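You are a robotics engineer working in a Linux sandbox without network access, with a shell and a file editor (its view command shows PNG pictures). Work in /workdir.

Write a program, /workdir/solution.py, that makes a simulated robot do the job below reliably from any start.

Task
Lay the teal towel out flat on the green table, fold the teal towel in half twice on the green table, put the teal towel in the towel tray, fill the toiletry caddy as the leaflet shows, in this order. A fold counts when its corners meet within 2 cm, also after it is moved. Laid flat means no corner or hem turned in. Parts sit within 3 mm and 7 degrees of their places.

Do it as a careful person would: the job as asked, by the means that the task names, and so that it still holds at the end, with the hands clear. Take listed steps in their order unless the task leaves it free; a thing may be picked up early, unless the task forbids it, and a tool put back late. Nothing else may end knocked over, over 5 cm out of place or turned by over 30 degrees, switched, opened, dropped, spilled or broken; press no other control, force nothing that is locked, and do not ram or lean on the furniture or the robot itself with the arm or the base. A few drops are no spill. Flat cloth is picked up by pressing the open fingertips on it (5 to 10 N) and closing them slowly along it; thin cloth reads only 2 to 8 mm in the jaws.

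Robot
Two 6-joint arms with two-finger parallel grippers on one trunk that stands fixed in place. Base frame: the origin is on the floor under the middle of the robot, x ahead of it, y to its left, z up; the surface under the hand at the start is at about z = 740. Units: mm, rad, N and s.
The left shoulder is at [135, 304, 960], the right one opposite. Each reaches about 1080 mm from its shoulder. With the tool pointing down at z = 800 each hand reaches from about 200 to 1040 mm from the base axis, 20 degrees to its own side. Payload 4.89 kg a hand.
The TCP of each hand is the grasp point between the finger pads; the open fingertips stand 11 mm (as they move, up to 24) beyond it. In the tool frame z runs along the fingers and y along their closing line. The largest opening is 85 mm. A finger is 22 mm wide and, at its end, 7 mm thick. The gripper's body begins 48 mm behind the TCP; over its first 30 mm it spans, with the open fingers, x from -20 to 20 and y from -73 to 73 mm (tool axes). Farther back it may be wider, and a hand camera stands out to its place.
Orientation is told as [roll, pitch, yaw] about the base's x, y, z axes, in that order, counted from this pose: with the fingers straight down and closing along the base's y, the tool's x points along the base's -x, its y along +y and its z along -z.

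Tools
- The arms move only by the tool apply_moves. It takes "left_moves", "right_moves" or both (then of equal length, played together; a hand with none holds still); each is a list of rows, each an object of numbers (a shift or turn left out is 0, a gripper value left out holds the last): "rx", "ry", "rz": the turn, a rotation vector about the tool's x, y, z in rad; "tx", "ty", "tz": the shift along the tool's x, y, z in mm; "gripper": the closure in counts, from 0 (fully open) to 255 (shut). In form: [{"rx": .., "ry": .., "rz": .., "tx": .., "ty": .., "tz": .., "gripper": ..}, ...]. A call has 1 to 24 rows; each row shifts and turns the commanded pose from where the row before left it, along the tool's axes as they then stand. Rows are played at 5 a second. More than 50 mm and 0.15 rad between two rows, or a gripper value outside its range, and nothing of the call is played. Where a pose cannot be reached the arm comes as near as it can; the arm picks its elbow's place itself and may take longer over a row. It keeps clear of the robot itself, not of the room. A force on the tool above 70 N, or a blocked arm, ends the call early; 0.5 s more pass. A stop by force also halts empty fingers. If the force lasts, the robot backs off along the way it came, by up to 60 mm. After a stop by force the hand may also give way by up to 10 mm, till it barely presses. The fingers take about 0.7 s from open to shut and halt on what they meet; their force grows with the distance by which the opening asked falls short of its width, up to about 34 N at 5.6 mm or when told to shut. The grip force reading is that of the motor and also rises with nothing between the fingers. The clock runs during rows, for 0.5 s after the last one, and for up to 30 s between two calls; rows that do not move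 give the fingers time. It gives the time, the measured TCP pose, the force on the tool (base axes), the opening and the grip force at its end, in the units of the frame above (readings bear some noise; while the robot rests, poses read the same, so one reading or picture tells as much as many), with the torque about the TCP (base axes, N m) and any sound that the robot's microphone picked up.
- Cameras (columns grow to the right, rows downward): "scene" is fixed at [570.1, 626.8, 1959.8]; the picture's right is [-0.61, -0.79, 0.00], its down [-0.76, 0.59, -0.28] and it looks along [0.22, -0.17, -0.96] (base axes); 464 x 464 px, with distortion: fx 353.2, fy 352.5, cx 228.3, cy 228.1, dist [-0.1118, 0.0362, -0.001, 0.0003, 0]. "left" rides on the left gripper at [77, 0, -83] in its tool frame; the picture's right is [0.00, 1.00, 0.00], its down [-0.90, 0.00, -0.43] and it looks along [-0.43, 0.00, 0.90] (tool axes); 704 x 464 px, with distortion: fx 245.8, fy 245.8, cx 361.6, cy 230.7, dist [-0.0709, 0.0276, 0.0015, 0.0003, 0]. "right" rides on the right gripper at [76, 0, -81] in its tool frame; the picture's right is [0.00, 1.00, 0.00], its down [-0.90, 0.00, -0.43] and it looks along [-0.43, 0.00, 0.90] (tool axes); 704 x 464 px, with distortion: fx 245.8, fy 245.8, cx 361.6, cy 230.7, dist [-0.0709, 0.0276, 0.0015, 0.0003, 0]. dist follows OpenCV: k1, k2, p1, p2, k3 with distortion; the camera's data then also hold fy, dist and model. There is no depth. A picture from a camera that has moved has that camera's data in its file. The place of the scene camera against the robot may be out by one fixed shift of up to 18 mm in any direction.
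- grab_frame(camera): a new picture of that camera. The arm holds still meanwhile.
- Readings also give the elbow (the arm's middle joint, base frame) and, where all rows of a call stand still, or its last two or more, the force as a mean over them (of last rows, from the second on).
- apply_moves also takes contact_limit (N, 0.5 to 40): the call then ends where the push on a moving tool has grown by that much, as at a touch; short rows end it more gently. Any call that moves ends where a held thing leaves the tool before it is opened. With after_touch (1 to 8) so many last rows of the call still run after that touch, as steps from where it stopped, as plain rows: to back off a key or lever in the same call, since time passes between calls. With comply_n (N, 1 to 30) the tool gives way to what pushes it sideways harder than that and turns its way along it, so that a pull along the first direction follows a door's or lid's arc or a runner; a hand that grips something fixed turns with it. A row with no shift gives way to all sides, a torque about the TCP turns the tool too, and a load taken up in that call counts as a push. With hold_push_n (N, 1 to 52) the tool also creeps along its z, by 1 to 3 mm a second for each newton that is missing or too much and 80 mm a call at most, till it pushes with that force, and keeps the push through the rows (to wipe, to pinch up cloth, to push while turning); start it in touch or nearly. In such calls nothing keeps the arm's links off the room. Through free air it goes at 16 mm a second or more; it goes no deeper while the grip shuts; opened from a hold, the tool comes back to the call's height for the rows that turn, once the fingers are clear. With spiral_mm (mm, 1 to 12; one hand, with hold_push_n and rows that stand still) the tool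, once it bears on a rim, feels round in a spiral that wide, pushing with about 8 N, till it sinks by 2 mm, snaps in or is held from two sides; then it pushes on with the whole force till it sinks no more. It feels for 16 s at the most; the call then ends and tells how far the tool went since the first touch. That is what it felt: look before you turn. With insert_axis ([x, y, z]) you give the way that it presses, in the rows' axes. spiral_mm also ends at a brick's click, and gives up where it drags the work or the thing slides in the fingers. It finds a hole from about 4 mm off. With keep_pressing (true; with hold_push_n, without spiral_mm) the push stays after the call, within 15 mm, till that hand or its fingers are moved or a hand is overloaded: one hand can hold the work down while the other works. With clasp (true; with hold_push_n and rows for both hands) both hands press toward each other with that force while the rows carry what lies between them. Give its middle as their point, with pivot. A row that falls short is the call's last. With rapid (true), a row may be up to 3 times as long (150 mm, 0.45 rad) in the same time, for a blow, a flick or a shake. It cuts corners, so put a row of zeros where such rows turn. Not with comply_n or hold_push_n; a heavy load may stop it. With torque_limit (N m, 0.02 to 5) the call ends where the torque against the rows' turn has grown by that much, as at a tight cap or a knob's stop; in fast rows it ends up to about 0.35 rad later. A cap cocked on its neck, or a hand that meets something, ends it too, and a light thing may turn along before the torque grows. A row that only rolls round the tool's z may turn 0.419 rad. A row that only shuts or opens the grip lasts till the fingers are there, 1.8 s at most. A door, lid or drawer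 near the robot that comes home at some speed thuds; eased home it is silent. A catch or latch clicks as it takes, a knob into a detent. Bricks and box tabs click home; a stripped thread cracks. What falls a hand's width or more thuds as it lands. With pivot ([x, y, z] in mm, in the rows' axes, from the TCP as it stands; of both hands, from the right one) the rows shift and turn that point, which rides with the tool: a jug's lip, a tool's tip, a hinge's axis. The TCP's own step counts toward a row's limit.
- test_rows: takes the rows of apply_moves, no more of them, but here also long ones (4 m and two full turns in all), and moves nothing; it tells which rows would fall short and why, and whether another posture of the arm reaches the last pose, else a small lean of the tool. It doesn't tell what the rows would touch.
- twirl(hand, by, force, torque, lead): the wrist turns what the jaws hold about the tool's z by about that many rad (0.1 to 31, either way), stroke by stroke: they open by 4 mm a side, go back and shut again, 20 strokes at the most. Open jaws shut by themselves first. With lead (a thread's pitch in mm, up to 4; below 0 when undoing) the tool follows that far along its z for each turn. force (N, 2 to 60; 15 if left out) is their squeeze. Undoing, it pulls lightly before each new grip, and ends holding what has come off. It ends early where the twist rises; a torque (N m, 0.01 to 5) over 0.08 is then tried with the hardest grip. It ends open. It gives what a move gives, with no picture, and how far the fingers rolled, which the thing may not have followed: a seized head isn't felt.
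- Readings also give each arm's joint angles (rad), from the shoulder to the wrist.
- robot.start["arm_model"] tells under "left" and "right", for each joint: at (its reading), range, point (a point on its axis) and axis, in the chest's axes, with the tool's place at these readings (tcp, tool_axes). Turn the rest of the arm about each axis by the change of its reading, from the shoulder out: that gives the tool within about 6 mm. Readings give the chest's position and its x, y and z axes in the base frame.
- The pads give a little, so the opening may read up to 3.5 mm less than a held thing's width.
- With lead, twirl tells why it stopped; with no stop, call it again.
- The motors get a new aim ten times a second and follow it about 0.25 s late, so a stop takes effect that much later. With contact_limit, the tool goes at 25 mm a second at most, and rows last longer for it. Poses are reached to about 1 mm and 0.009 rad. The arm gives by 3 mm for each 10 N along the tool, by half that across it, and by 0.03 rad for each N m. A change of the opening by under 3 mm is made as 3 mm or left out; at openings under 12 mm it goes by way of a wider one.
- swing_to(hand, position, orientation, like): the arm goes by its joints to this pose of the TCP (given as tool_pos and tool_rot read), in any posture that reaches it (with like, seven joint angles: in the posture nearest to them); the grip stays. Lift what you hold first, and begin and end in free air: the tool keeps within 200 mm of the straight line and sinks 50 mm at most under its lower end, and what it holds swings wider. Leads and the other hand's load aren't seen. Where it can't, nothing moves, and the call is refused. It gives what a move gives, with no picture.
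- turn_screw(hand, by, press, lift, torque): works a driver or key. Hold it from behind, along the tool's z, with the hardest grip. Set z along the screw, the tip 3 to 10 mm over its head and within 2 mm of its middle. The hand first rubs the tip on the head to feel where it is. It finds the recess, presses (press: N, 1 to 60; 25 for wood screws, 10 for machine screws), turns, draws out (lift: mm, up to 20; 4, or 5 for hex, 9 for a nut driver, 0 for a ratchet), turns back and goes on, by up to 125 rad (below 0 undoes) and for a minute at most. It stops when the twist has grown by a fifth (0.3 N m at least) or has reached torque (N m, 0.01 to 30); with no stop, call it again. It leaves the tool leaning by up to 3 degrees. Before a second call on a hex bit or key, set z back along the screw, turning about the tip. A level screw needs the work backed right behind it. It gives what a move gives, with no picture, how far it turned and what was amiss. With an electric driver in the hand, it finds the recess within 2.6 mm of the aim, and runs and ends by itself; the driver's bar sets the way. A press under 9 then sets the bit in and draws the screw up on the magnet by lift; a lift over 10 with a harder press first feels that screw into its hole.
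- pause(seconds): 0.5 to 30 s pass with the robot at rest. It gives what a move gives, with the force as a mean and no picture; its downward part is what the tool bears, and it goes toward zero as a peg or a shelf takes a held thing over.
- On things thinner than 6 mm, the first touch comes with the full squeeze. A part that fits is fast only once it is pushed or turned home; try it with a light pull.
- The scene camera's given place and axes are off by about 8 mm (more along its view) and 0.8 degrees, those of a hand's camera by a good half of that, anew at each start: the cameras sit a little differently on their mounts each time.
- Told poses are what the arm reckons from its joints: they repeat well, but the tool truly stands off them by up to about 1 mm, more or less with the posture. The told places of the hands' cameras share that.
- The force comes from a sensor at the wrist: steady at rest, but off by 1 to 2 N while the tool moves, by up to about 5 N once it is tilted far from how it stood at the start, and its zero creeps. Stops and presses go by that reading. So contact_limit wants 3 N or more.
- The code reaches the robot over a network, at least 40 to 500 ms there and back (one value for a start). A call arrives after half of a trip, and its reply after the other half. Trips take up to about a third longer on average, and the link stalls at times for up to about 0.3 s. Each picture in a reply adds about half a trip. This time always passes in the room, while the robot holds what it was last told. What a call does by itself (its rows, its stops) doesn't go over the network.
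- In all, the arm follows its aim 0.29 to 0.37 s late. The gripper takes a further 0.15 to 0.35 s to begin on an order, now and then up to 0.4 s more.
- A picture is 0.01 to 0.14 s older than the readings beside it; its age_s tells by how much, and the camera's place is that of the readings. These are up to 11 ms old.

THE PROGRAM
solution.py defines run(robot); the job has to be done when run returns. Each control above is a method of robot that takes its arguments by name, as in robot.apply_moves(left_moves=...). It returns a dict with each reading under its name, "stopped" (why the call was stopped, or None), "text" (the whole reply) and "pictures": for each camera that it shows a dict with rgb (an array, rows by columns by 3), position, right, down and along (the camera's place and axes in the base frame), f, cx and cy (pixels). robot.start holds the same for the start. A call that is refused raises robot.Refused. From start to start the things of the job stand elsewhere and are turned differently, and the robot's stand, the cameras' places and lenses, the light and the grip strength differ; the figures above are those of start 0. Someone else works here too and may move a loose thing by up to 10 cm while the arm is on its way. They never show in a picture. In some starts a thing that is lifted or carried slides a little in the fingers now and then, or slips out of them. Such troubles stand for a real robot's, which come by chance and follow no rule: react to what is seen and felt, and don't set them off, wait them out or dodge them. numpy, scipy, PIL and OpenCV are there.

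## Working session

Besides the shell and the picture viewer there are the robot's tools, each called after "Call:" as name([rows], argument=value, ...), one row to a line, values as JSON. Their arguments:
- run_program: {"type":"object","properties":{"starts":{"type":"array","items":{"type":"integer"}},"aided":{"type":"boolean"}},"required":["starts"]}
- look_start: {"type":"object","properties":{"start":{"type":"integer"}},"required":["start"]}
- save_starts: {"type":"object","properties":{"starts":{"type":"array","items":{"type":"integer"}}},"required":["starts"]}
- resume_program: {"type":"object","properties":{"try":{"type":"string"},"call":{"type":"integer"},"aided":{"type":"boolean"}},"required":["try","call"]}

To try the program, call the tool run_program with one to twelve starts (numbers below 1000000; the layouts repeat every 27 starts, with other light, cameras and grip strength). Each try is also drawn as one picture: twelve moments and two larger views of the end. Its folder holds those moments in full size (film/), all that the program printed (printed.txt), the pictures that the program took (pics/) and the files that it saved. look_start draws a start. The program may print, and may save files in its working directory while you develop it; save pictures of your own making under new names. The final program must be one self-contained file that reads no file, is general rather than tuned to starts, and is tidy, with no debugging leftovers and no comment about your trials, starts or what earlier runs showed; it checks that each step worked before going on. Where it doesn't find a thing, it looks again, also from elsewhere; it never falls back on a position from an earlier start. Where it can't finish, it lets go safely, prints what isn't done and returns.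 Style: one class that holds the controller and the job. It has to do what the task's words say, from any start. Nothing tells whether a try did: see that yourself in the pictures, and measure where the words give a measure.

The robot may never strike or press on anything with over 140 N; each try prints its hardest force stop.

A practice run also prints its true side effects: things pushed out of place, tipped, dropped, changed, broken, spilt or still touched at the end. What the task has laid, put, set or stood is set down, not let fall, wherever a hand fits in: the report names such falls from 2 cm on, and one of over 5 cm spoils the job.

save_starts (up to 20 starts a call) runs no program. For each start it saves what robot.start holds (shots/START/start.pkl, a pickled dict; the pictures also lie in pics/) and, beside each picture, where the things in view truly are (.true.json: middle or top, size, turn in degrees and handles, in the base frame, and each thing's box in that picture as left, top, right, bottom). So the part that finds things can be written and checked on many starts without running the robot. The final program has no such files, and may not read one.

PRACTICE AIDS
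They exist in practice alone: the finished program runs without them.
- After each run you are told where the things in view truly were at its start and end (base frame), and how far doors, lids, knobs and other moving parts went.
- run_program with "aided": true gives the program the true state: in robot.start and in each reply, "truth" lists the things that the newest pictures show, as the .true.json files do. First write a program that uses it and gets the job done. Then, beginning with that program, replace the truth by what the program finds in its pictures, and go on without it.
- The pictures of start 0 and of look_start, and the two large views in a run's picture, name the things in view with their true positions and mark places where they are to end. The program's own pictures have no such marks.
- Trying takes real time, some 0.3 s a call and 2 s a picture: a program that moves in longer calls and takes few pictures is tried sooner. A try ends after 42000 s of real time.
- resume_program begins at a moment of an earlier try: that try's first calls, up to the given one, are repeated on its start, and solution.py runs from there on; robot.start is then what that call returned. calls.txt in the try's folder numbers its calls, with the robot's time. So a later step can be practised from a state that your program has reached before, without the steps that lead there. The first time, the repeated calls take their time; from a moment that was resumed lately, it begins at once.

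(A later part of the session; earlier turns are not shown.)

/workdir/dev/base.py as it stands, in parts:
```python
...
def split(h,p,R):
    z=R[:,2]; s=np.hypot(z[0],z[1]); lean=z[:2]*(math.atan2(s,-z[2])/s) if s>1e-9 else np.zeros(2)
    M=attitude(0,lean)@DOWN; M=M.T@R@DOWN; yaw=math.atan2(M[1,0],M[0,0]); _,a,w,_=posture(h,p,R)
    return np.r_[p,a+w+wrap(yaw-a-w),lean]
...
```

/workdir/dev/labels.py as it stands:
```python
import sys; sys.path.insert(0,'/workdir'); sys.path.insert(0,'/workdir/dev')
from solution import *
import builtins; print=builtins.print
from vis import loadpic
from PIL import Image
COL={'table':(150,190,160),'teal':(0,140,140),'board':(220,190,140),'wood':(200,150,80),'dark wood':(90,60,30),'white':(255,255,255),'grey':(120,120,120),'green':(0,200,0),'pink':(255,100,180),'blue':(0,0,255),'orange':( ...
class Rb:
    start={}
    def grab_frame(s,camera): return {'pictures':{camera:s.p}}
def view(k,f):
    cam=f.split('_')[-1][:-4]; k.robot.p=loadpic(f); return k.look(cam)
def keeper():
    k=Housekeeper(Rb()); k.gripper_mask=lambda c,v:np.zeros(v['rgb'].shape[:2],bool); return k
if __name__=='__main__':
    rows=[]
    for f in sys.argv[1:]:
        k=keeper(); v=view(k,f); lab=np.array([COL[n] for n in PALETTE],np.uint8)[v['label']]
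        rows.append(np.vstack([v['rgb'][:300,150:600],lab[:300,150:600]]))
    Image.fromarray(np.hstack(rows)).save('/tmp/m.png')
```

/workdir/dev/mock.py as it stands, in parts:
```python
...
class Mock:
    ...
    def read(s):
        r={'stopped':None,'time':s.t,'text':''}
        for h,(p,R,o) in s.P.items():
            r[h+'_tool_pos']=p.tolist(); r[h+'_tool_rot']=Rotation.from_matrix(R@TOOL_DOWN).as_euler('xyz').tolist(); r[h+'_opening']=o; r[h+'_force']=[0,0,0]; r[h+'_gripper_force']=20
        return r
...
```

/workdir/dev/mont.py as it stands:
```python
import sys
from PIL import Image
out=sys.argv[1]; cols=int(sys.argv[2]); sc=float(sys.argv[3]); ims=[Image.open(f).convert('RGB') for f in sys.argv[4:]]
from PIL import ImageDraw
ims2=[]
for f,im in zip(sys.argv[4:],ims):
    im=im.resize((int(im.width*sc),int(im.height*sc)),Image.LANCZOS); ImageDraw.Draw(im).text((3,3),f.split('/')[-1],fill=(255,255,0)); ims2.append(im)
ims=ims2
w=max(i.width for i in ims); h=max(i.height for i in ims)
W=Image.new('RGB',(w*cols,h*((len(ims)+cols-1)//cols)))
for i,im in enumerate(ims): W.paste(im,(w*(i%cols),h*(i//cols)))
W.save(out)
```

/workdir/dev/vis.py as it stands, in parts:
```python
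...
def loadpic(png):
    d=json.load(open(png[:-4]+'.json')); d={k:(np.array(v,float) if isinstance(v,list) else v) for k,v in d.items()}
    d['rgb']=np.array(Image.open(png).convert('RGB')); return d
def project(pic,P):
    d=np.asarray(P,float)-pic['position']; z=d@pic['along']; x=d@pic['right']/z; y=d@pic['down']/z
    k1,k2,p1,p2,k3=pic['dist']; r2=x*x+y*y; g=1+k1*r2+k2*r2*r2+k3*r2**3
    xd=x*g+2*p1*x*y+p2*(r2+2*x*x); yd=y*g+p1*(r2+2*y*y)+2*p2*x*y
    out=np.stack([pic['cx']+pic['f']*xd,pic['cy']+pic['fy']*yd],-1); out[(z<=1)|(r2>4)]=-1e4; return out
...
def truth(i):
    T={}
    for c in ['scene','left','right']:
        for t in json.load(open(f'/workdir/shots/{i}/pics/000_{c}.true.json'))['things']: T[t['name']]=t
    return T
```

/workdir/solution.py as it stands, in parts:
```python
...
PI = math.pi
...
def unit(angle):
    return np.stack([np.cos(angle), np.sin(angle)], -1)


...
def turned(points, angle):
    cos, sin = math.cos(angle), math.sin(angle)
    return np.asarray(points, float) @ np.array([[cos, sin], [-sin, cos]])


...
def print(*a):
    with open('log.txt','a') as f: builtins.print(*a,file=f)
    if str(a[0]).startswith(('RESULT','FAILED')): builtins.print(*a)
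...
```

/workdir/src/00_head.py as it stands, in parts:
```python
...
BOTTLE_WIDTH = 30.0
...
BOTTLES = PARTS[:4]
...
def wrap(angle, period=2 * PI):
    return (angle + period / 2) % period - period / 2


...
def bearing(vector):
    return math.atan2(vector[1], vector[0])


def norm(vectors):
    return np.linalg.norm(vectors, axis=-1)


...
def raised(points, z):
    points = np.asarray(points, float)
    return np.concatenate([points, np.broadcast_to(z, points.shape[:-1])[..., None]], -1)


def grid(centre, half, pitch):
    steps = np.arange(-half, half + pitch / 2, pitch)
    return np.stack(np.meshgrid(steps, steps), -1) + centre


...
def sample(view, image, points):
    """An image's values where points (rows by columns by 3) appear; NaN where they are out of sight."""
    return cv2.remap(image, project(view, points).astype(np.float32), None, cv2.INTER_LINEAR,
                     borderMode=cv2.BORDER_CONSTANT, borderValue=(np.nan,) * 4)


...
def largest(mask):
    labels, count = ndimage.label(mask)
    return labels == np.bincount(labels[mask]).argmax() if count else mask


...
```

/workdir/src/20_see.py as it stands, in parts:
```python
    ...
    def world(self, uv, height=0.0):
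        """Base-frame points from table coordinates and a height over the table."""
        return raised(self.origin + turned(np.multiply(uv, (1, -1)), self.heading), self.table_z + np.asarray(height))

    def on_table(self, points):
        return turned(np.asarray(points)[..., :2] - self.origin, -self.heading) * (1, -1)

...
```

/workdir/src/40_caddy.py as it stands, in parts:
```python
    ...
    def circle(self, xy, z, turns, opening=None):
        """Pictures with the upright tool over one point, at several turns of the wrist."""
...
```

```bash
cd /workdir; for s in 1 2 5 12 13 22; do echo == $s; grep -n "tail\|foldspot\|NEAR" runs/027_start$s/log.txt | cut -c1-150; ls runs/027_start$s/pics | grep right.png | tr '\n' ' '; echo; done; cat dev/vis.py
```

```text
== 1
19:#77 t211 tail None (-6,180,369) o2.3 | (-51,127,376) (30,201,357) (-11,307,471) (-77,245,490) open 0.15 top 662
32:#105 t297 tail None (-59,197,381) o2.7 | (-77,117,402) (-66,199,361) (-32,207,412) (-39,242,517) open 0.13 top 655
42:#125 t360 tail None (11,177,200) o3.9 | (-63,192,612) (-48,187,272) (-2,181,186) (-79,182,421) open 0.1 top 654
46:#133 t383 NEAR (-112,155) (213,192,61) (-89,219,7) (-163,357,49) (80,148,10) open 0.36 top 109
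64:#164 t485 tail None (-74,135,187) o2.7 | (-1,252,267) (-20,225,630) (28,229,393) (-65,129,164) open 0.14 top 646
68:#172 t508 NEAR (-115,155) (-101,120,3) (276,233,26) (43,110,3) (-153,359,31) open 0.52 top 82
82:#192 t566 NEAR (80,30) (111,445,7) (81,30,3) (-203,77,23) (-172,477,3) open 0.96 top 23
90:#207 t604 NEAR (77,26) (122,429,7) (79,25,3) (-199,75,25) (-166,476,3) open 0.96 top 25
000_right.png 049_right.png 052_right.png 057_right.png 060_right.png 065_right.png 068_right.png 096_right.png 099_right.png 130_right.png 132_right.png 153_right.png 155_right.png 198_right.png 200_right.png 
== 2
10:#42 t84 tail None (-75,209,208) o3.2 | (23,208,398) (-74,193,151) (-105,208,244) (-59,200,637) open 0.11 top 649
20:#62 t141 tail None (-15,251,189) o3.2 | (-11,250,166) (-109,232,389) (-82,183,627) (-115,237,271) open 0.11 top 647
24:#70 t160 NEAR (-127,155) (-168,357,33) (35,120,3) (268,251,12) (-98,127,7) open 0.55 top 91
38:#90 t211 NEAR (77,32) (-170,348,8) (-218,58,3) (77,31,3) (95,444,11) open 0.92 top 31
53:#106 t249   foldspot [-137.    36.     3.4]
54:#108 t253 NEAR (112,32) (-185,13,4) (-203,427,12) (86,441,3) (112,31,3) open 1.0 top 12
64:#118 t277 NEAR (157,54) (-147,248,161) (-136,36,3) (159,57,5) (145,267,166) open 0.59 top 177
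72:#128 t296 NEAR (-139,40) (-132,46,11) (-136,36,3) (159,57,4) (159,59,10) open 0.51 top 19
80:#136 t324 NEAR (63,33) (56,255,128) (64,253,123) (57,19,6) (64,35,7) open 0.4 top 134
90:#157 t357 NEAR (56,-42) (49,-25,21) (59,-24,12) (57,-37,-16) (64,-25,-11) open 0.27 top 34
000_right.png 048_right.png 051_right.png 076_right.png 078_right.png 
== 5
10:#42 t86 tail None (-67,212,176) o2.9 | (21,186,406) (-81,214,147) (-109,213,243) (-64,201,637) open 0.11 top 651
14:#50 t106 NEAR (-130,155) (25,155,4) (-193,356,36) (-139,132,3) (235,259,9) open 0.51 top 96
32:#81 t191 tail None (-54,237,261) o2.9 | (-57,135,374) (-15,241,154) (-73,102,287) (-66,194,646) open 0.14 top 653
42:#102 t248 tail None (20,163,258) o2.9 | (-134,182,357) (-112,185,542) (-14,229,333) (58,168,243) open 0.12 top 645
54:#127 t316 tail None (-70,142,370) o4.3 | (-61,206,620) (-41,267,511) (-19,228,508) (-30,167,357) open 0.11 top 643
64:#154 t382 tail None (-64,197,189) o2.4 | (3,192,379) (-91,204,179) (36,235,305) (-78,201,618) open 0.12 top 655
68:#162 t402 NEAR (-130,155) (25,94,6) (-195,356,58) (-102,219,3) (236,230,17) open 0.51 top 104
86:#193 t496 tail None (-46,149,185) o2.4 | (-69,156,171) (-60,207,376) (-40,223,625) (-96,262,283) open 0.1 top 642
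90:#201 t515 NEAR (-130,155) (-192,355,53) (20,144,18) (246,211,10) (-105,158,7) open 0.43 top 105
105:#219 t562   foldspot [-203.   36.    0.]
106:#221 t565 NEAR (77,41) (-187,481,3) (-215,79,16) (78,41,3) (98,452,4) open 0.97 top 16
116:#231 t595 NEAR (92,36) (-190,35,6) (-204,254,180) (94,251,163) (107,45,5) open 0.6 top 180
000_right.png 049_right.png 052_right.png 101_right.png 103_right.png 126_right.png 129_right.png 156_right.png 158_right.png 179_right.png 182_right.png 186_right.png 188_right.png 230_right.png 232_right.png 
== 12
10:#42 t101 tail None (-5,205,161) o2.8 | (70,191,389) (-12,205,136) (-62,232,242) (-10,201,634) open 0.11 top 647
14:#50 t122 NEAR (-76,155) (93,151,7) (-130,357,37) (-74,124,3) (298,252,9) open 0.52 top 88
28:#70 t180 NEAR (109,32) (-185,74,7) (-107,353,8) (145,441,9) (110,34,5) open 0.92 top 29
43:#86 t224   foldspot [-128.   36.    0.]
44:#88 t228 NEAR (160,28) (-144,440,8) (-136,23,4) (162,30,3) (147,440,11) open 0.99 top 14
54:#98 t259 NEAR (167,36) (-122,40,3) (-126,258,176) (165,253,159) (177,49,4) open 0.59 top 178
62:#108 t281 NEAR (-120,42) (-122,40,3) (-116,49,10) (173,66,9) (177,48,3) open 0.51 top 22
70:#116 t310 NEAR (63,33) (68,255,112) (53,254,133) (57,43,3) (56,13,5) open 0.4 top 137
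80:#137 t348 NEAR (56,-42) (55,-23,13) (40,-37,15) (59,-14,0) (59,-36,-16) open 0.26 top 30
000_right.png 050_right.png 053_right.png 
== 13
10:#43 t110 tail None (-113,196,172) o3.2 | (-45,183,392) (-122,193,143) (-175,243,257) (-127,207,636) open 0.12 top 649
14:#52 t133 NEAR (-136,155) (20,158,4) (-188,359,29) (-140,122,3) (210,235,14) open 0.53 top 93
28:#72 t193 NEAR (38,49) (-229,113,32) (-178,367,8) (86,466,9) (38,52,4) open 0.88 top 32
47:#103 t289 tail None (-153,216,173) o5.1 | (-131,233,391) (-162,211,146) (-77,125,270) (-119,209,650) open 0.12 top 650
51:#112 t315 NEAR (-136,155) (44,92,6) (-185,355,31) (-129,180,3) (240,280,54) open 0.54 top 82
69:#143 t411 tail None (-125,253,249) o3.5 | (-136,215,391) (-106,244,146) (-153,211,272) (-126,200,627) open 0.13 top 648
79:#164 t477 tail None (-101,264,217) o3.2 | (-109,261,179) (-153,197,392) (-140,175,632) (-181,193,290) open 0.11 top 652
000_right.png 051_right.png 054_right.png 128_right.png 130_right.png 175_right.png 177_right.png 198_right.png 201_right.png 
== 22
10:#43 t96 tail None (-103,195,161) o2.9 | (-21,179,397) (-105,196,141) (-166,235,256) (-108,205,635) open 0.12 top 650
14:#52 t118 NEAR (-88,155) (89,148,5) (-137,362,38) (-85,123,3) (296,242,9) open 0.54 top 87
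29:#70 t168   foldspot [-179.   108.1   -6.9]
30:#72 t172 NEAR (107,49) (-180,126,6) (-95,519,4) (182,455,9) (109,50,3) open 0.96 top 10
40:#82 t201 NEAR (114,73) (-147,340,176) (-166,110,5) (129,82,3) (141,285,165) open 0.6 top 178
48:#92 t221 NEAR (-165,112) (-155,121,20) (-166,112,4) (129,82,3) (136,91,8) open 0.52 top 20
58:#107 t260 NEAR (-174,107) (-168,117,15) (-170,109,8) (121,88,3) (123,94,9) open 0.52 top 17
68:#122 t293 NEAR (-188,108) (-180,119,15) (-180,110,8) (109,81,3) (108,88,9) open 0.51 top 16
78:#137 t331 NEAR (-205,101) (-198,114,16) (-196,104,7) (97,88,3) (93,93,9) open 0.51 top 17
88:#152 t360 NEAR (-198,103) (-198,114,15) (-196,104,7) (97,88,3) (93,93,9) open 0.51 top 17
97:#160 t382 NEAR (15,33) (6,249,124) (-261,81,34) (-78,81,3) (14,44,9) open 0.45 top 125
000_right.png 050_right.png 053_right.png 
import numpy as np, cv2, json, pickle
from PIL import Image
def loadpic(png):
    d=json.load(open(png[:-4]+'.json')); d={k:(np.array(v,float) if isinstance(v,list) else v) for k,v in d.items()}
    d['rgb']=np.array(Image.open(png).convert('RGB')); return d
def project(pic,P):
    d=np.asarray(P,float)-pic['position']; z=d@pic['along']; x=d@pic['right']/z; y=d@pic['down']/z
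    k1,k2,p1,p2,k3=pic['dist']; r2=x*x+y*y; g=1+k1*r2+k2*r2*r2+k3*r2**3
    xd=x*g+2*p1*x*y+p2*(r2+2*x*x); yd=y*g+p1*(r2+2*y*y)+2*p2*x*y
    out=np.stack([pic['cx']+pic['f']*xd,pic['cy']+pic['fy']*yd],-1); out[(z<=1)|(r2>4)]=-1e4; return out
def ortho(pic,C,u0,u1,v0,v1,res,z=740):
    u,v=np.meshgrid(np.arange(u0,u1,res),np.arange(v1,v0,-res)); s=2**-.5
    P=np.stack([C[0]+(u+v)*s,C[1]+(u-v)*s,np.full(u.shape,z)],-1)[:, ::-1]
    q=project(pic,P).astype(np.float32); return cv2.remap(pic['rgb'],q[...,0],q[...,1],cv2.INTER_CUBIC)
def truth(i):
    T={}
    for c in ['scene','left','right']:
        for t in json.load(open(f'/workdir/shots/{i}/pics/000_{c}.true.json'))['things']: T[t['name']]=t
    return T
```

```bash
cd /workdir; cat > dev/tailv.py <<'E'
import sys; sys.path.insert(0,'/workdir/dev')
from labels import *
fs=['2/048','2/051','5/049','5/101','5/103','13/175','13/177','13/198','1/130','1/052']
cols=[]
for f in fs:
    s,n=f.split('/'); k=keeper(); v=view(k,f'runs/027_start{s}/pics/{n}_right.png'); t=v['tint']
    sl=np.s_[0:300,270:450]
    a=np.clip(-t[...,0]*640,0,255); b=np.clip(-t[...,2]*255,0,255)
    cols.append(np.vstack([v['rgb'][sl],np.dstack([a]*3)[sl],np.dstack([b]*3)[sl]]).astype(np.uint8))
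Image.fromarray(np.hstack(cols)).save('/tmp/m.png')
E
python3 dev/tailv.py
```

```text
(no output)
```

View /tmp/m.png

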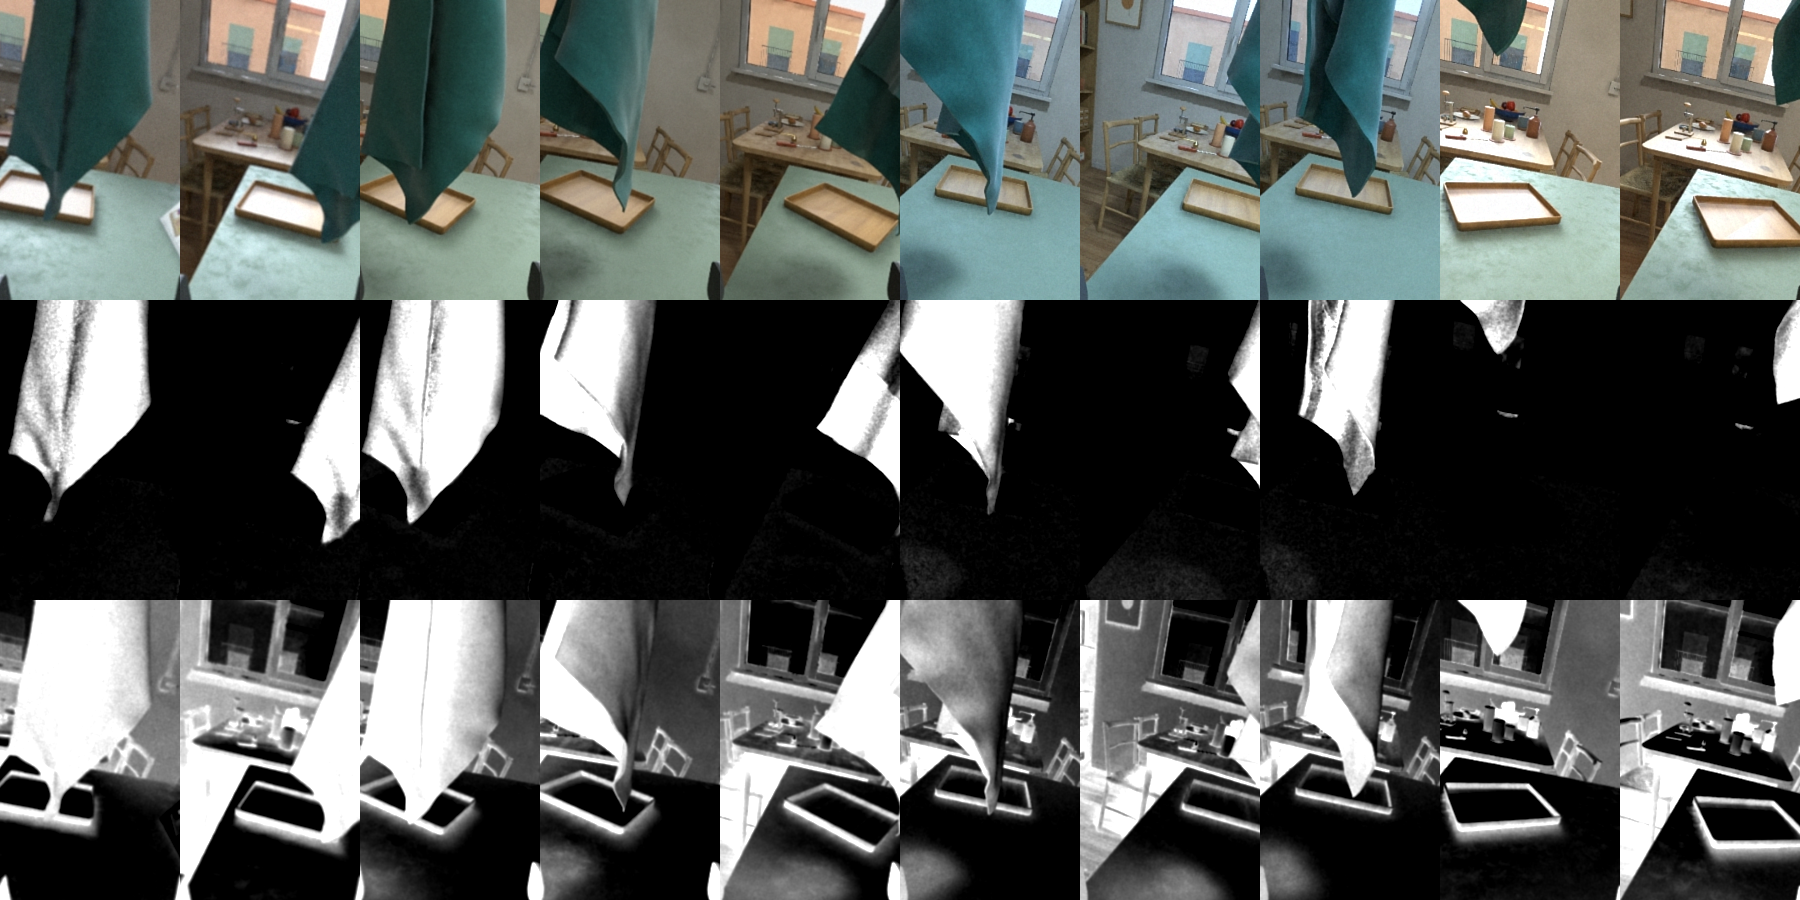

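```bash
cd /workdir; ls -d runs/022*; grep -v "settle\|force on the tool" runs/022_start0/log.txt | cut -c1-190 | head -60; ls runs/022_start0/pics | grep png | tr '\n' ' '; python3 - <<'E'
import sys; sys.path.insert(0,'dev')
from vis import *
from solution import turned, unit, PI
import builtins
for i in (5,13,20,26):
    T=truth(i); o=np.array(T['green table']['top'][:2])-421*unit(-PI/4)
    builtins.print(i,[(n[:7],(turned(np.array(t['centre'][:2])-o,-PI/4)*(1,-1)).round().tolist(),round(45-t['yaw']),round(t['tilt'])) for n,t in T.items() if 'bottle' in n or 'pot' in n])
builtins.print(T['shampoo bottle'])
E
```

```text
runs/022_start0
runs/022_start2
runs/022_start3
000_left.png 000_right.png 000_scene.png 003_scene.png 005_left.png 008_left.png 010_left.png 013_left.png 015_left.png 018_left.png 022_left.png 024_left.png 027_left.png 029_left.png 032_left.png 034_left.png 040_left.png 047_left.png 058_left.png 061_left.png 063_left.png 069_left.png 076_left.png 087_left.png 089_left.png 092_left.png 095_left.png 101_left.png 110_left.png 112_left.png 115_left.png 121_left.png 126_left.png 134_left.png 137_left.png 139_left.png 145_left.png 150_left.png 161_left.png 163_left.png 165_left.png 171_left.png 176_left.png 186_left.png 189_left.png 191_left.png 194_left.png 200_left.png 210_left.png 212_left.png 214_left.png 220_left.png 225_left.png 235_left.png 237_left.png 239_left.png 245_left.png 250_left.png 260_left.png 262_left.png 264_left.png 266_left.png 269_left.png 271_left.png 273_left.png 275_left.png 277_left.png 280_left.png 282_left.png 284_left.png 286_left.png 288_left.png 290_left.png 5 [('shampoo', [-330.0, 227.0], 166, 0), ('conditi', [-390.0, 221.0], 90, 0), ('shower ', [-479.0, 196.0], -90, 90), ('body lo', [-409.0, 145.0], 180, 0), ('cotton ', [-351.0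, 157.0], 69, 0), ('pot lid', [-332.0, 52.0], 93, 0)]
13 [('shampoo', [-251.0, 214.0], 180, 0), ('conditi', [-480.0, 149.0], 99, 90), ('shower ', [-330.0, 214.0], 180, 0), ('body lo', [-387.0, 222.0], -55, 0), ('cotton ', [-330.0, 145.0], 180, 0), ('pot lid', [-326.0, 62.0], 120, 0)]
20 [('shampoo', [-258.0, 218.0], 182, 0), ('conditi', [-416.0, 213.0], 182, 0), ('shower ', [-488.0, 42.0], -87, 90), ('body lo', [-439.0, 145.0], 177, 0), ('cotton ', [-334.0, 146.0], 182, 0), ('pot lid', [-332.0, 76.0], 182, 0)]
26 [('shampoo', [-251.0, 214.0], 180, 0), ('conditi', [-482.0, 248.0], 82, 90), ('shower ', [-330.0, 214.0], 180, 0), ('body lo', [-429.0, 148.0], -32, 0), ('cotton ', [-315.0, 69.0], 4, 0), ('pot lid', [-376.0, 69.0], -103, 0)]
{'name': 'shampoo bottle', 'centre': [634.0, 284.0, 787.0], 'size': [30.0, 30.0, 77.0], 'yaw': -135.0, 'tilt': 0, 'foot_top_z': [749.0, 826.0], 'box': [489, 240, 523, 273]}grep: runs/022_start0/log.txt: No such file or directory
```

```bash
cd /workdir; ls runs/022_start0; grep -v "settle\|force on the tool" runs/022_start0/printed.txt | cut -c1-170 | head -24;  grep -A10 "^caddy" runs/022_start0/printed.txt | cut -c1-120; ls /tmp/*.png | head -40; python3 - <<'E'
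import sys; sys.path.insert(0,'dev')
from vis import *
T=truth(0)
for n in T: print(n,{k:v for k,v in T[n].items() if k in('centre','top','size','yaw')})
E
```

```text
calls.txt
film
film.png
pics
printed.txt
solution.py
#3 t4 table [678.9 606.7] 45.174148559570305 [-346.   238.3]
#15 t25 cal [ 656.7  149.5  769.2 -134.8] [-5.  -3.3 -8.9 -0.  -0.1  0.3] 0.9717271051014137
#22 t40   caddy True 0.99 [ 0.2  0.2  0.3 -0.1]
#22 t40 {'shampoo': array([634.8, 283.5, 825.2,  -0.2]), 'conditioner': array([498.1, 161.2, 825.3,  -5.5]), 'shower gel': array([579. , 227.2, 825.7,   6. ]), 'body loti
#28 t54 inspect shampoo [634.8 283.2 825.1   0.3]  (array([ 0.8, -0.8, -0.9]), -135.0, 0)
#35 t66  take True check [ 0.2 -0.3] 0.79 at [ 0.3  0.6 10.7] open 22.1 19.1
#38 t70   caddy True 0.95 [ 0.2 -0.5 -0.7  0. ]
#42 t77  seat True foot over caddy top -10.5 xy [0.  0.1] F [-0.4, 0.2, 0.4] open 22.1
#51 t94 inspect conditioner [497.7 161.6 825.5   0.3]  (array([ 0.7, -0.4, -0.5]), -157.0, 0)
#58 t107  take True check [-0.3  0.2] 0.79 at [-0.1 -0.7 10. ] open 22.1 18.3
#61 t111   caddy True 0.90 [-0.3 -0.1  0.4  0. ]
#65 t119  seat True foot over caddy top -10.5 xy [ 0.5 -0.3] F [0.1, -0.2, 0.5] open 22.1
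#74 t135 inspect shower gel [579.1 227.5 824.6   0.3]  (array([ 1.1, -0.5, -1.4]), -135.0, 0)
#79 t146  take True check [ 0.2 -0.4] 0.79 at [ 0.   0.  10.8] open 22.1 18.2
#82 t150   caddy True 0.92 [-0.3  0.4 -0.  -0. ]
#84 t155  seat True foot over caddy top -11.5 xy [ 0.1 -0. ] F [-0.1, 0.2, 0.8] open 22.1
#93 t171 inspect body lotion [460.2 209.  825.2   0.3]  (array([ 0.2, -0. , -0.8]), -175.0, 0)
#100 t185  take True check [ 0.2 -0.1] 0.75 at [ 0.8  0.2 10.1] open 22.1 17.8
#103 t189   caddy True 0.94 [-0.1  0.1  0.2  0.1]
#105 t194  seat True foot over caddy top -10.9 xy [-0.1 -0.2] F [-0.6, 0.7, 0.1] open 22.1
#114 t211 inspect lip balm tin [400.2 267.7 771.4   0. ]  (array([ 0.2, -0.3, -0.6]), -82.0, 0)
#121 t225  take True check [ 0.  -0.1] 0.83 at [ 0.  -0.2 13.6] open 34.0 21.7
#124 t229   caddy True 0.97 [-0.4  0.4  0.3 -0. ]
#128 t237  seat True foot over caddy top -11.2 xy [-0.1 -0.7] F [-0.2, -0.2, 0.5] open 34.0
/tmp/m.png
teal towel {'centre': [816.0, 455.0, 764.0]}
green table {'top': [958.0, 315.0, 740.0], 'size': [1280.0, 830.0], 'yaw': -135.0}
towel tray inside {'top': [1087.0, 709.0, 746.0], 'size': [228.0, 288.0], 'yaw': -140.0}
toiletry caddy {'centre': [656.0, 150.0, 759.0], 'size': [200.0, 122.0, 20.0], 'yaw': -135.0}
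shampoo bottle {'centre': [634.0, 284.0, 787.0], 'size': [30.0, 30.0, 77.0], 'yaw': -135.0}
conditioner bottle {'centre': [497.0, 162.0, 787.0], 'size': [30.0, 30.0, 77.0], 'yaw': -158.0}
shower gel bottle {'centre': [578.0, 228.0, 787.0], 'size': [30.0, 30.0, 77.0], 'yaw': -135.0}
body lotion bottle {'centre': [460.0, 209.0, 787.0], 'size': [30.0, 30.0, 77.0], 'yaw': -175.0}
soap dish {'centre': [585.0, 333.0, 759.0], 'size': [58.0, 46.0, 20.0], 'yaw': -135.0}
lavender soap {'centre': [535.0, 383.0, 758.0], 'size': [44.0, 32.0, 19.0], 'yaw': -135.0}
cotton bud pot {'centre': [533.0, 260.0, 774.0], 'size': [40.0, 40.0, 50.0], 'yaw': -112.0}
pot lid {'centre': [456.0, 320.0, 757.0], 'size': [42.0, 42.0, 17.0], 'yaw': -138.0}
lip balm tin {'centre': [400.0, 268.0, 760.0], 'size': [34.0, 34.0, 23.0], 'yaw': -82.0}
toiletries board {'centre': [580.0, 226.0, 744.0], 'size': [220.0, 345.0, 9.0], 'yaw': -135.0}
```

```bash
cd /workdir; cat > dev/leaf.py <<'E'
import sys; sys.path.insert(0,'/workdir/dev')
from labels import *
from vis import truth
import glob
ims=[np.array(Image.open(f'runs/022_start0/pics/{n}_left.png').convert('RGB')) for n in ('275','282','286','290')]
Image.fromarray(np.vstack([np.hstack(ims[:2]),np.hstack(ims[2:])])).save('/tmp/m.png')
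E
python3 dev/leaf.py; grep -ril leaflet dev/*.py runs/0*/solution.py | head -3; ls runs | awk -F_ '{print $1}' | uniq | tr '\n' ' '; grep -l "leaf" runs/*/printed.txt | head
```

```text
dev/e1.py
runs/003_start0/solution.py
runs/022_start0/solution.py
002 003 004 005 006 007 008 009 010 011 012 013 014 015 016 017 018 019 020 021 022 023 024 027 
```

View /tmp/m.png

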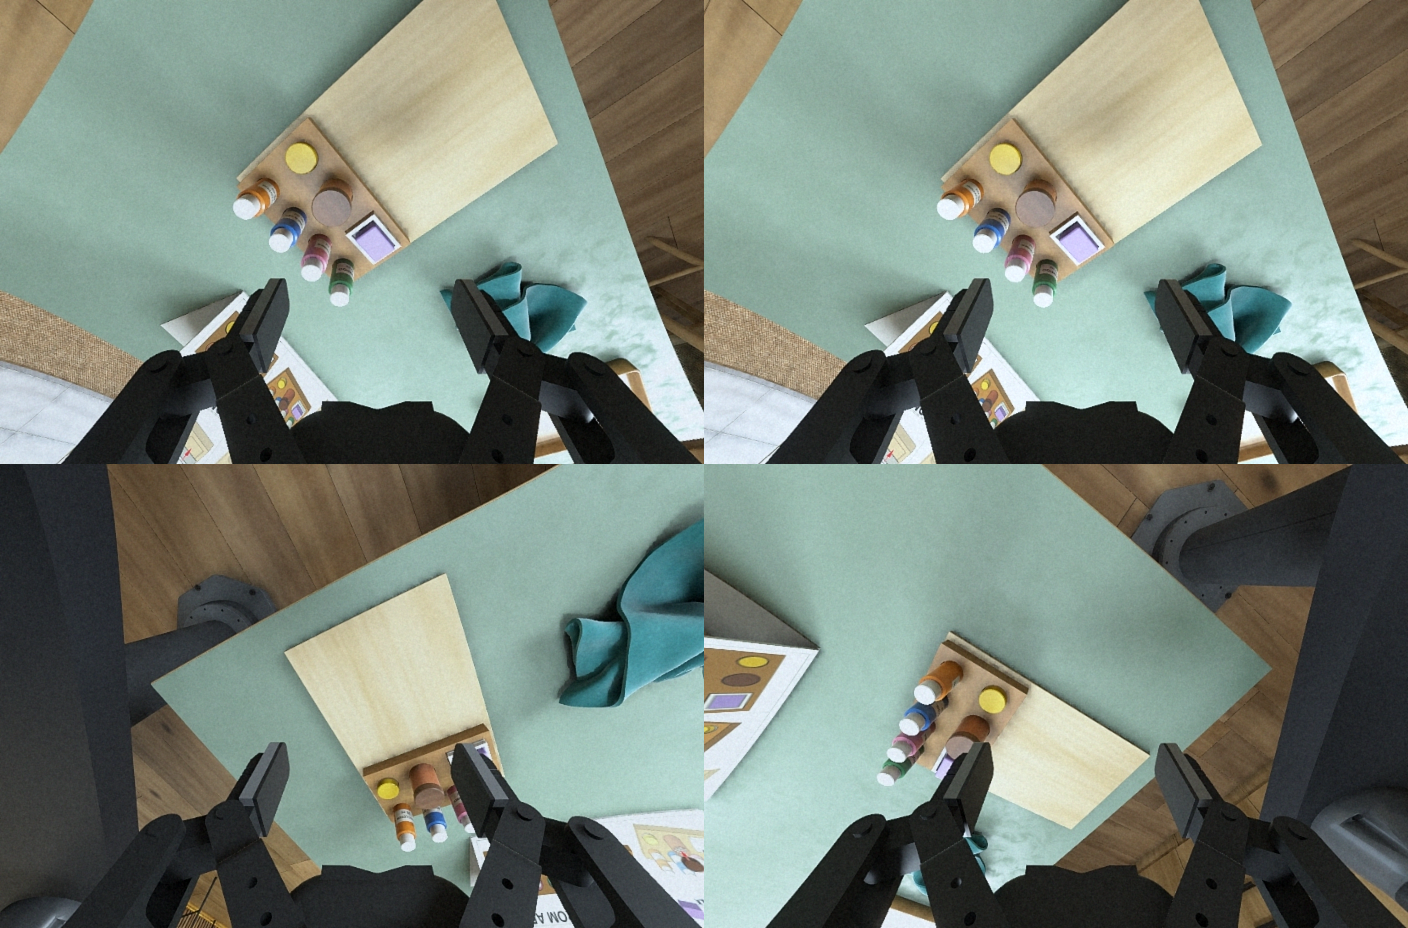

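```bash
cd /workdir; grep -n -i -B1 -A4 leaflet dev/e1.py | cut -c1-200; ls runs/003_start0/pics | grep png | tr '\n' ' '; ls runs/002*/pics | grep png | tr '\n' ' '; python3 dev/mont.py /tmp/m.png 5 0.4 runs/003_start0/pics/*left.png
```

```text
7-    tw=b.towel(robot.start); c=np.array(tw['centre'])
8:    # leaflet view with right hand
9-    r=b.go(right=((c[0]-60,c[1]-330,1020),orient(-0.8,0.45,-0.8))); print(r['text'])
10-    p,r=b.pic('right'); print(r['text']); print(r.keys())
11-    b.go(right=((c[0]+10,c[1]-360,950),orient(-0.8,0.5,-0.8)))
12-    b.pic('right')
000_left.png 000_right.png 000_scene.png 002_right.png 004_right.png 008_left.png 010_left.png 013_left.png 017_left.png 019_scene.png 021_scene.png 023_right.png 026_right.png 000_left.png 000_right.png 000_scene.png 
```

View /tmp/m.png

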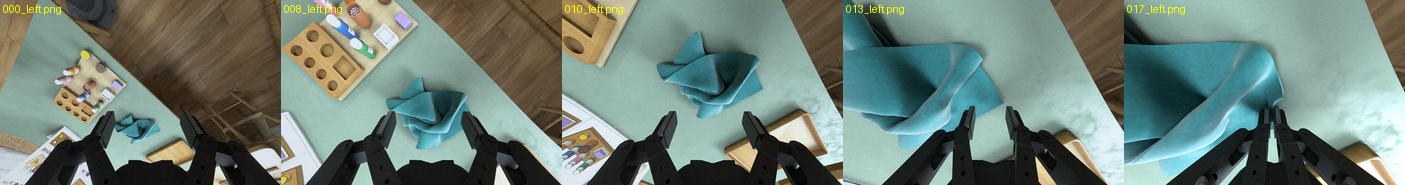

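```bash
cd /workdir; python3 - <<'E'
from PIL import Image
a=Image.open('runs/003_start0/pics/004_right.png').convert('RGB').crop((120,0,600,330)).resize((1200,825),Image.LANCZOS); a.save('/tmp/m.png')
E
```

```text
(no output)
```

View /tmp/m.png

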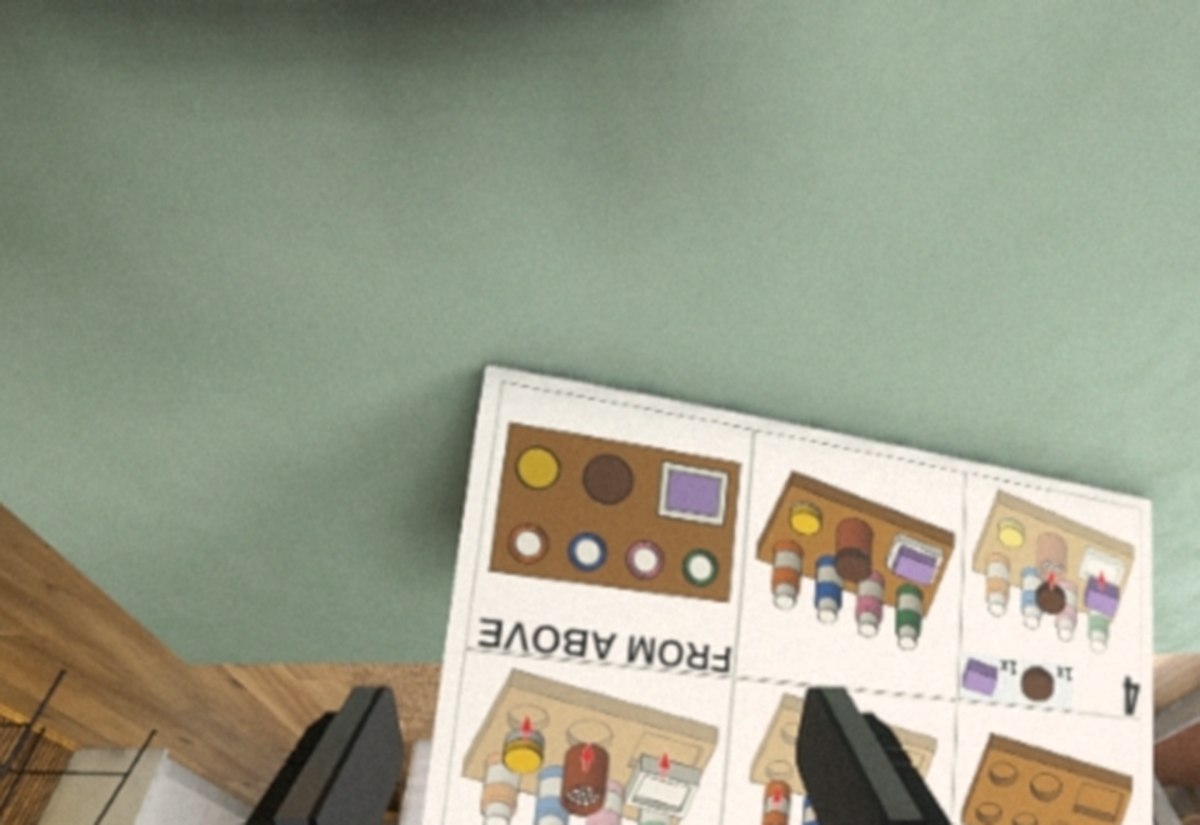

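```bash
cd /workdir; cat > dev/lab1.py <<'E'
import sys,re,glob; sys.path.insert(0,'/workdir/dev')
from labels import *
def cases():
  for s in (0,2,3):
    txt=open(f'runs/022_start{s}/printed.txt').read()
    m=np.array(re.search(r'cal \[.*?\] \[(.*?)\]',txt).group(1).split(),float)/[1,1,1,57.3,57.3,57.3]
    k=keeper(); k.mount['left']=m; fs=sorted(glob.glob(f'runs/022_start{s}/pics/*left.png'))[1:]
    for f in fs[:9]: view(k,f)
    for part in BOTTLES:
        g=re.search(r'inspect %s \[(.*?)\].*\]\), (\S+),'%part.name,txt); pose=np.array(g.group(1).split(),float); yaw=float(g.group(2))
        near=[]
        for f in fs:
            p=loadpic(f); d=norm(p['position'][:2]-pose[:2])
            if 65<d<88 and abs(p['position'][2]-973)<6 and len(near)<3: near.append(f)
        yield s,k,part,pose,yaw,[view(k,f) for f in near]
if __name__=='__main__':
  rows=[]
  for s,k,part,pose,yaw,views in cases():
    a=math.radians(yaw)-PI/2+np.radians(np.arange(-180,180,1.)); z=np.arange(62,5,-1.)
    P=raised(np.broadcast_to(pose[:2]+15*unit(a),(len(z),360,2)),pose[2]-77+z[:,None])
    row=[]
    for v in views:
        im=np.nan_to_num(sample(v,v['rgb'].astype(np.float32),P)); sight=v['position'][:2]-pose[:2]
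        im[:,unit(a)@sight/norm(sight)<.2]=0; im[:4,::45]=255; row.append(im)
    rows.append(np.hstack(row))
  Image.fromarray(np.vstack(rows).astype(np.uint8)).resize((1500,1000)).save('/tmp/m.png')
E
python3 dev/lab1.py
```

```text
(no output)
```

View /tmp/m.png

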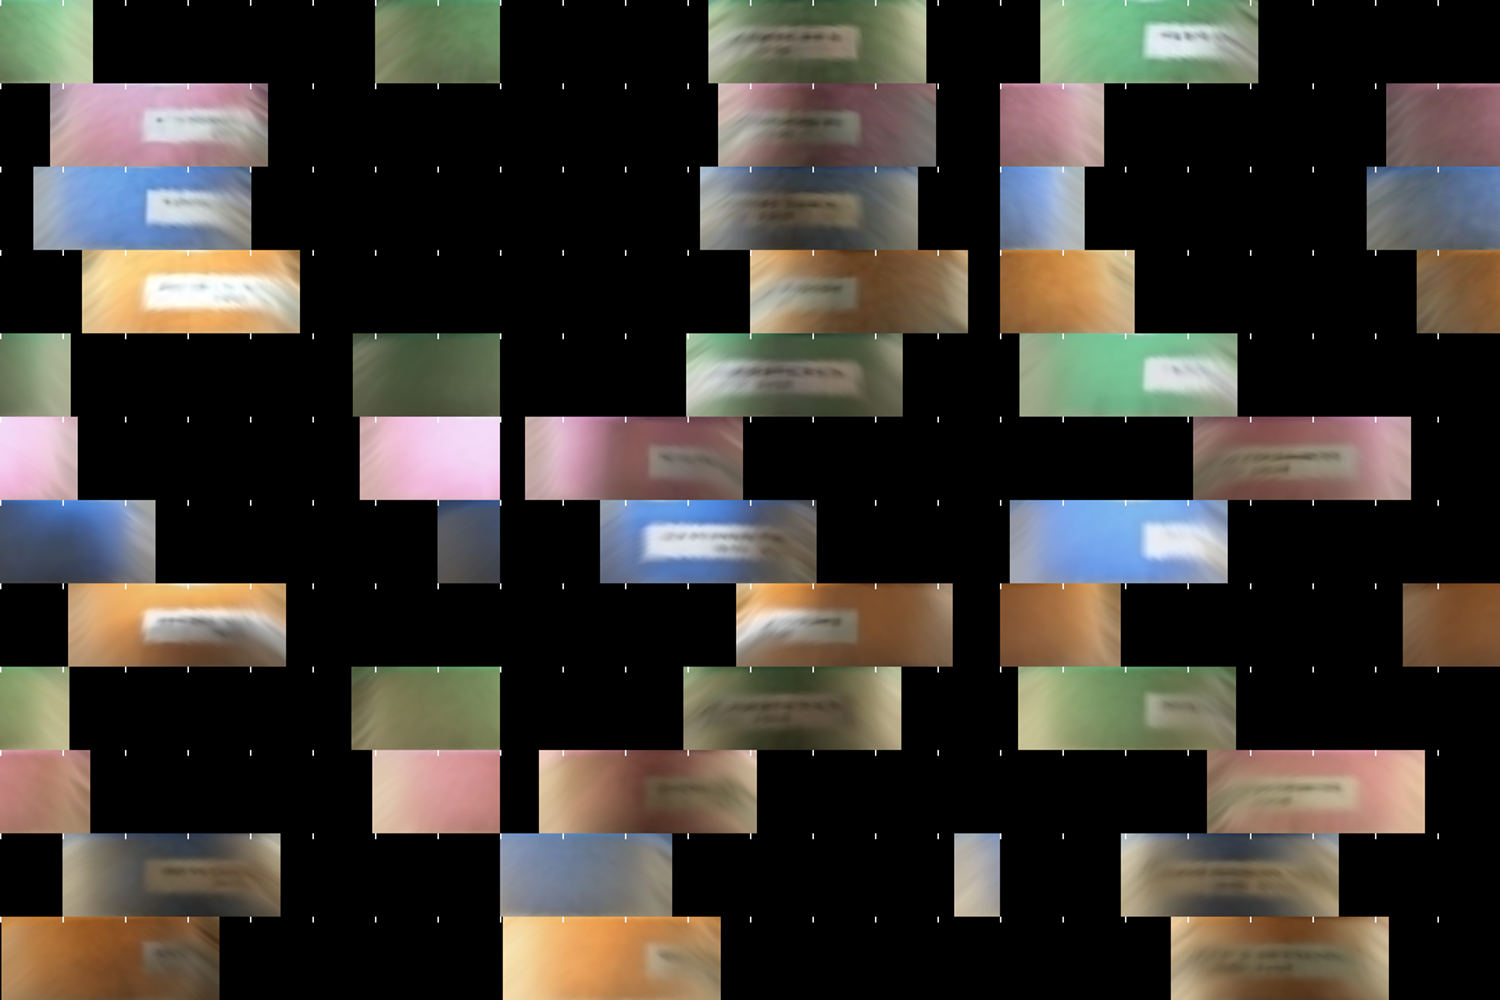

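```bash
cd /workdir; cat > dev/lab2.py <<'E'
import sys; sys.path.insert(0,'/workdir/dev')
from lab1 import *
def facing(views,pose):
    around = np.radians(np.arange(360))
    heights = pose[2] - 77 + np.r_[24:42:2, 12:18:2, 48:54:2]
    surface = raised(np.broadcast_to(pose[:2] + BOTTLE_WIDTH / 2 * unit(around), (len(heights), 360, 2)), heights[:, None])
    pale, weights = [], []
    for view in views:
        tint = sample(view, view['tint'], surface)[..., :2]
        pale.append(norm(tint[:9].mean(0) - tint[9:].mean(0)))
        weights.append(np.maximum(np.cos(around - bearing(view['position'] - pose[:3])) - .35, 1e-3) ** 2 * np.isfinite(pale[-1]))
    pale = (np.nan_to_num(pale) * weights).sum(0) / (np.sum(weights, 0) + 1e-9)
    beyond = np.abs(wrap(around[:, None] - around)) - math.radians(77)
    sc=(-np.sign(beyond) * (np.exp(-(beyond / .15) ** 2) + .1)) @ pale
    return around[sc.argmax()],sc.max()
for s,k,part,pose,yaw,views in cases():
    a,sc=facing(views,pose); print(s,part.name,'%.0f %.1f'%(wrap(math.degrees(a)+90-yaw,360),sc),end=' | ')
E
python3 dev/lab2.py; echo
cat > dev/tailt.py <<'E'
import sys,re,glob,time; sys.path.insert(0,'/workdir/dev')
from labels import *
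from vis import truth
for s in (1,2,5,12,13,22):
    k=keeper(); k.heading=PI/4; k.origin=np.array(truth(s)['green table']['top'][:2])-421*unit(-PI/4)
    fs=sorted(glob.glob(f'runs/027_start{s}/pics/*right.png'))[1:]
    L=open(f'runs/027_start{s}/log.txt').read().split('\n')
    pre=[l for l in L if re.search(r'carry l\(\S+,6[34]\d\)',l)]
    out=[]
    for a,b in zip(fs[::2],fs[1::2]):
        views=[view(k,a),view(k,b)]
        l=min(pre,key=lambda l:abs(int(l.split()[0][1:])*1.22-int(a.split('/')[-1][:3])))
        Q=np.array([q.split(',') for q in re.findall(r'\((.*?)\)',l)],float); hang=Q[0,:2]; Q=Q[1:]; t=time.time()
        cells=grid(k.world(hang)[:2],120,2.5).reshape(-1,2); H=np.arange(60,460,2.5)
        P=raised(np.broadcast_to(cells,(len(H),*cells.shape)),740+H[:,None])
        hull=np.all([sample(v,v['tint'][...,0],P)<-.12 for v in views],0)
        hull=largest(hull.reshape(len(H),97,97)).reshape(len(H),-1)
        pts=P[hull]; low=pts[norm(pts-pts[0])<12].mean(0); low=np.r_[k.on_table(low),low[2]-740]
        print(s,a[-13:-10],low.round(),'true',Q[Q[:,2].argsort()][:2].tolist(),'%.1f'%(time.time()-t))
E
python3 dev/tailt.py
```

```text
0 shampoo 0 7.6 | 0 conditioner 1 6.5 | 0 shower gel 2 6.7 | 0 body lotion 1 10.1 | 2 shampoo 0 7.2 | 2 conditioner 2 6.1 | 2 shower gel 2 4.1 | 2 body lotion 0 10.8 | 3 shampoo -1 4.0 | 3 conditioner 1 5.3 | 3 shower gel 7 3.9 | 3 body lotion -1 5.1 | 
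1 049 [-34. 277. 328.] true [[-13.0, 283.0, 320.0], [30.0, 172.0, 333.0]] 0.3
1 057 [-35. 276. 328.] true [[-13.0, 283.0, 320.0], [30.0, 172.0, 333.0]] 0.2
1 065 [-33. 277. 328.] true [[-9.0, 180.0, 350.0], [-51.0, 126.0, 376.0]] 0.2
1 096 [-50. 177. 356.] true [[-9.0, 180.0, 350.0], [-51.0, 126.0, 376.0]] 0.2
1 130 [-110.  195.  368.] true [[-72.0, 199.0, 362.0], [-78.0, 117.0, 402.0]] 0.2
1 153 [ 97. 182. 138.] true [[-24.0, 160.0, 187.0], [-53.0, 175.0, 273.0]] 0.3
1 198 [ 36. 116. 122.] true [[-89.0, 140.0, 162.0], [-8.0, 262.0, 269.0]] 0.2
2 048 [ 78. 224. 144.] true [[-77.0, 202.0, 151.0], [-100.0, 211.0, 244.0]] 0.2
2 076 [ 42. 263. 151.] true [[-34.0, 242.0, 165.0], [-118.0, 212.0, 270.0]] 0.2
5 049 [ 67. 237. 107.] true [[-83.0, 201.0, 150.0], [-96.0, 196.0, 242.0]] 0.2
5 101 [  6. 269. 186.] true [[-42.0, 269.0, 153.0], [-55.0, 103.0, 288.0]] 0.2
5 126 [ 53. 161. 233.] true [[5.0, 2.0, -3.0], [4.0, 168.0, 226.0]] 0.2
5 156 [-116.  147.  358.] true [[-38.0, 192.0, 356.0], [-16.0, 228.0, 509.0]] 0.2
5 179 [ 73. 227. 119.] true [[-110.0, 213.0, 177.0], [27.0, 245.0, 301.0]] 0.2
5 186 [ 78. 221. 109.] true [[-110.0, 213.0, 177.0], [27.0, 245.0, 301.0]] 0.2
5 230 [ 37. 138. 139.] true [[-105.0, 151.0, 170.0], [-89.0, 263.0, 283.0]] 0.2
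12 050 [135. 218.  74.] true [[-36.0, 206.0, 141.0], [-57.0, 231.0, 242.0]] 0.2
13 051 [ 16. 188. 104.] true [[2.0, -5.0, -5.0], [-124.0, 205.0, 145.0]] 0.2
13 128 [ 27. 214.  72.] true [[-178.0, 212.0, 146.0], [-93.0, 130.0, 267.0]] 0.2
13 175 [-17. 250. 208.] true [[-95.0, 266.0, 146.0], [-150.0, 229.0, 272.0]] 0.2
13 198 [-35. 267. 189.] true [[-111.0, 276.0, 180.0], [-183.0, 183.0, 292.0]] 0.2
22 050 [ 34. 184.  74.] true [[2.0, -4.0, -5.0], [-118.0, 208.0, 144.0]] 0.2
```

```bash
cd /workdir; cat > /tmp/t.py <<'E'
import sys,re,glob,time; sys.path.insert(0,'/workdir/dev')
from labels import *
from vis import truth
s=12
k=keeper(); k.heading=PI/4; k.origin=np.array(truth(s)['green table']['top'][:2])-421*unit(-PI/4)
vs=[view(k,f'runs/027_start12/pics/{n}_right.png') for n in('050','053')]
ims=[]
for v in vs:
    print(k.on_table(v['position']),v['position'][2]-740,v['along'],v['right'])
    im=v['rgb'].copy(); im[v['tint'][...,0]<-.12]//=2
    for p,c in(((135,218,74),(255,0,0)),((-36,206,141),(255,255,0))):
        q=project(v,k.world(p[:2],p[2])); print(q); cv2.circle(im,tuple(int(x) for x in q),4,c,1)
    ims.append(im[:330,200:600])
Image.fromarray(np.hstack(ims)).save('/tmp/m.png')
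E
python3 /tmp/t.py
```

```text
[-358.9  229.3] 347.20000000000005 [ 0.7  0.5 -0.5] [ 0.7 -0.7  0.2]
[329.4 211.8]
[316.8 225.5]
[-354.5  126. ] 348.20000000000005 [ 0.6  0.6 -0.5] [ 0.8 -0.6  0.2]
[406.9 230.2]
[414.2 248.7]
```

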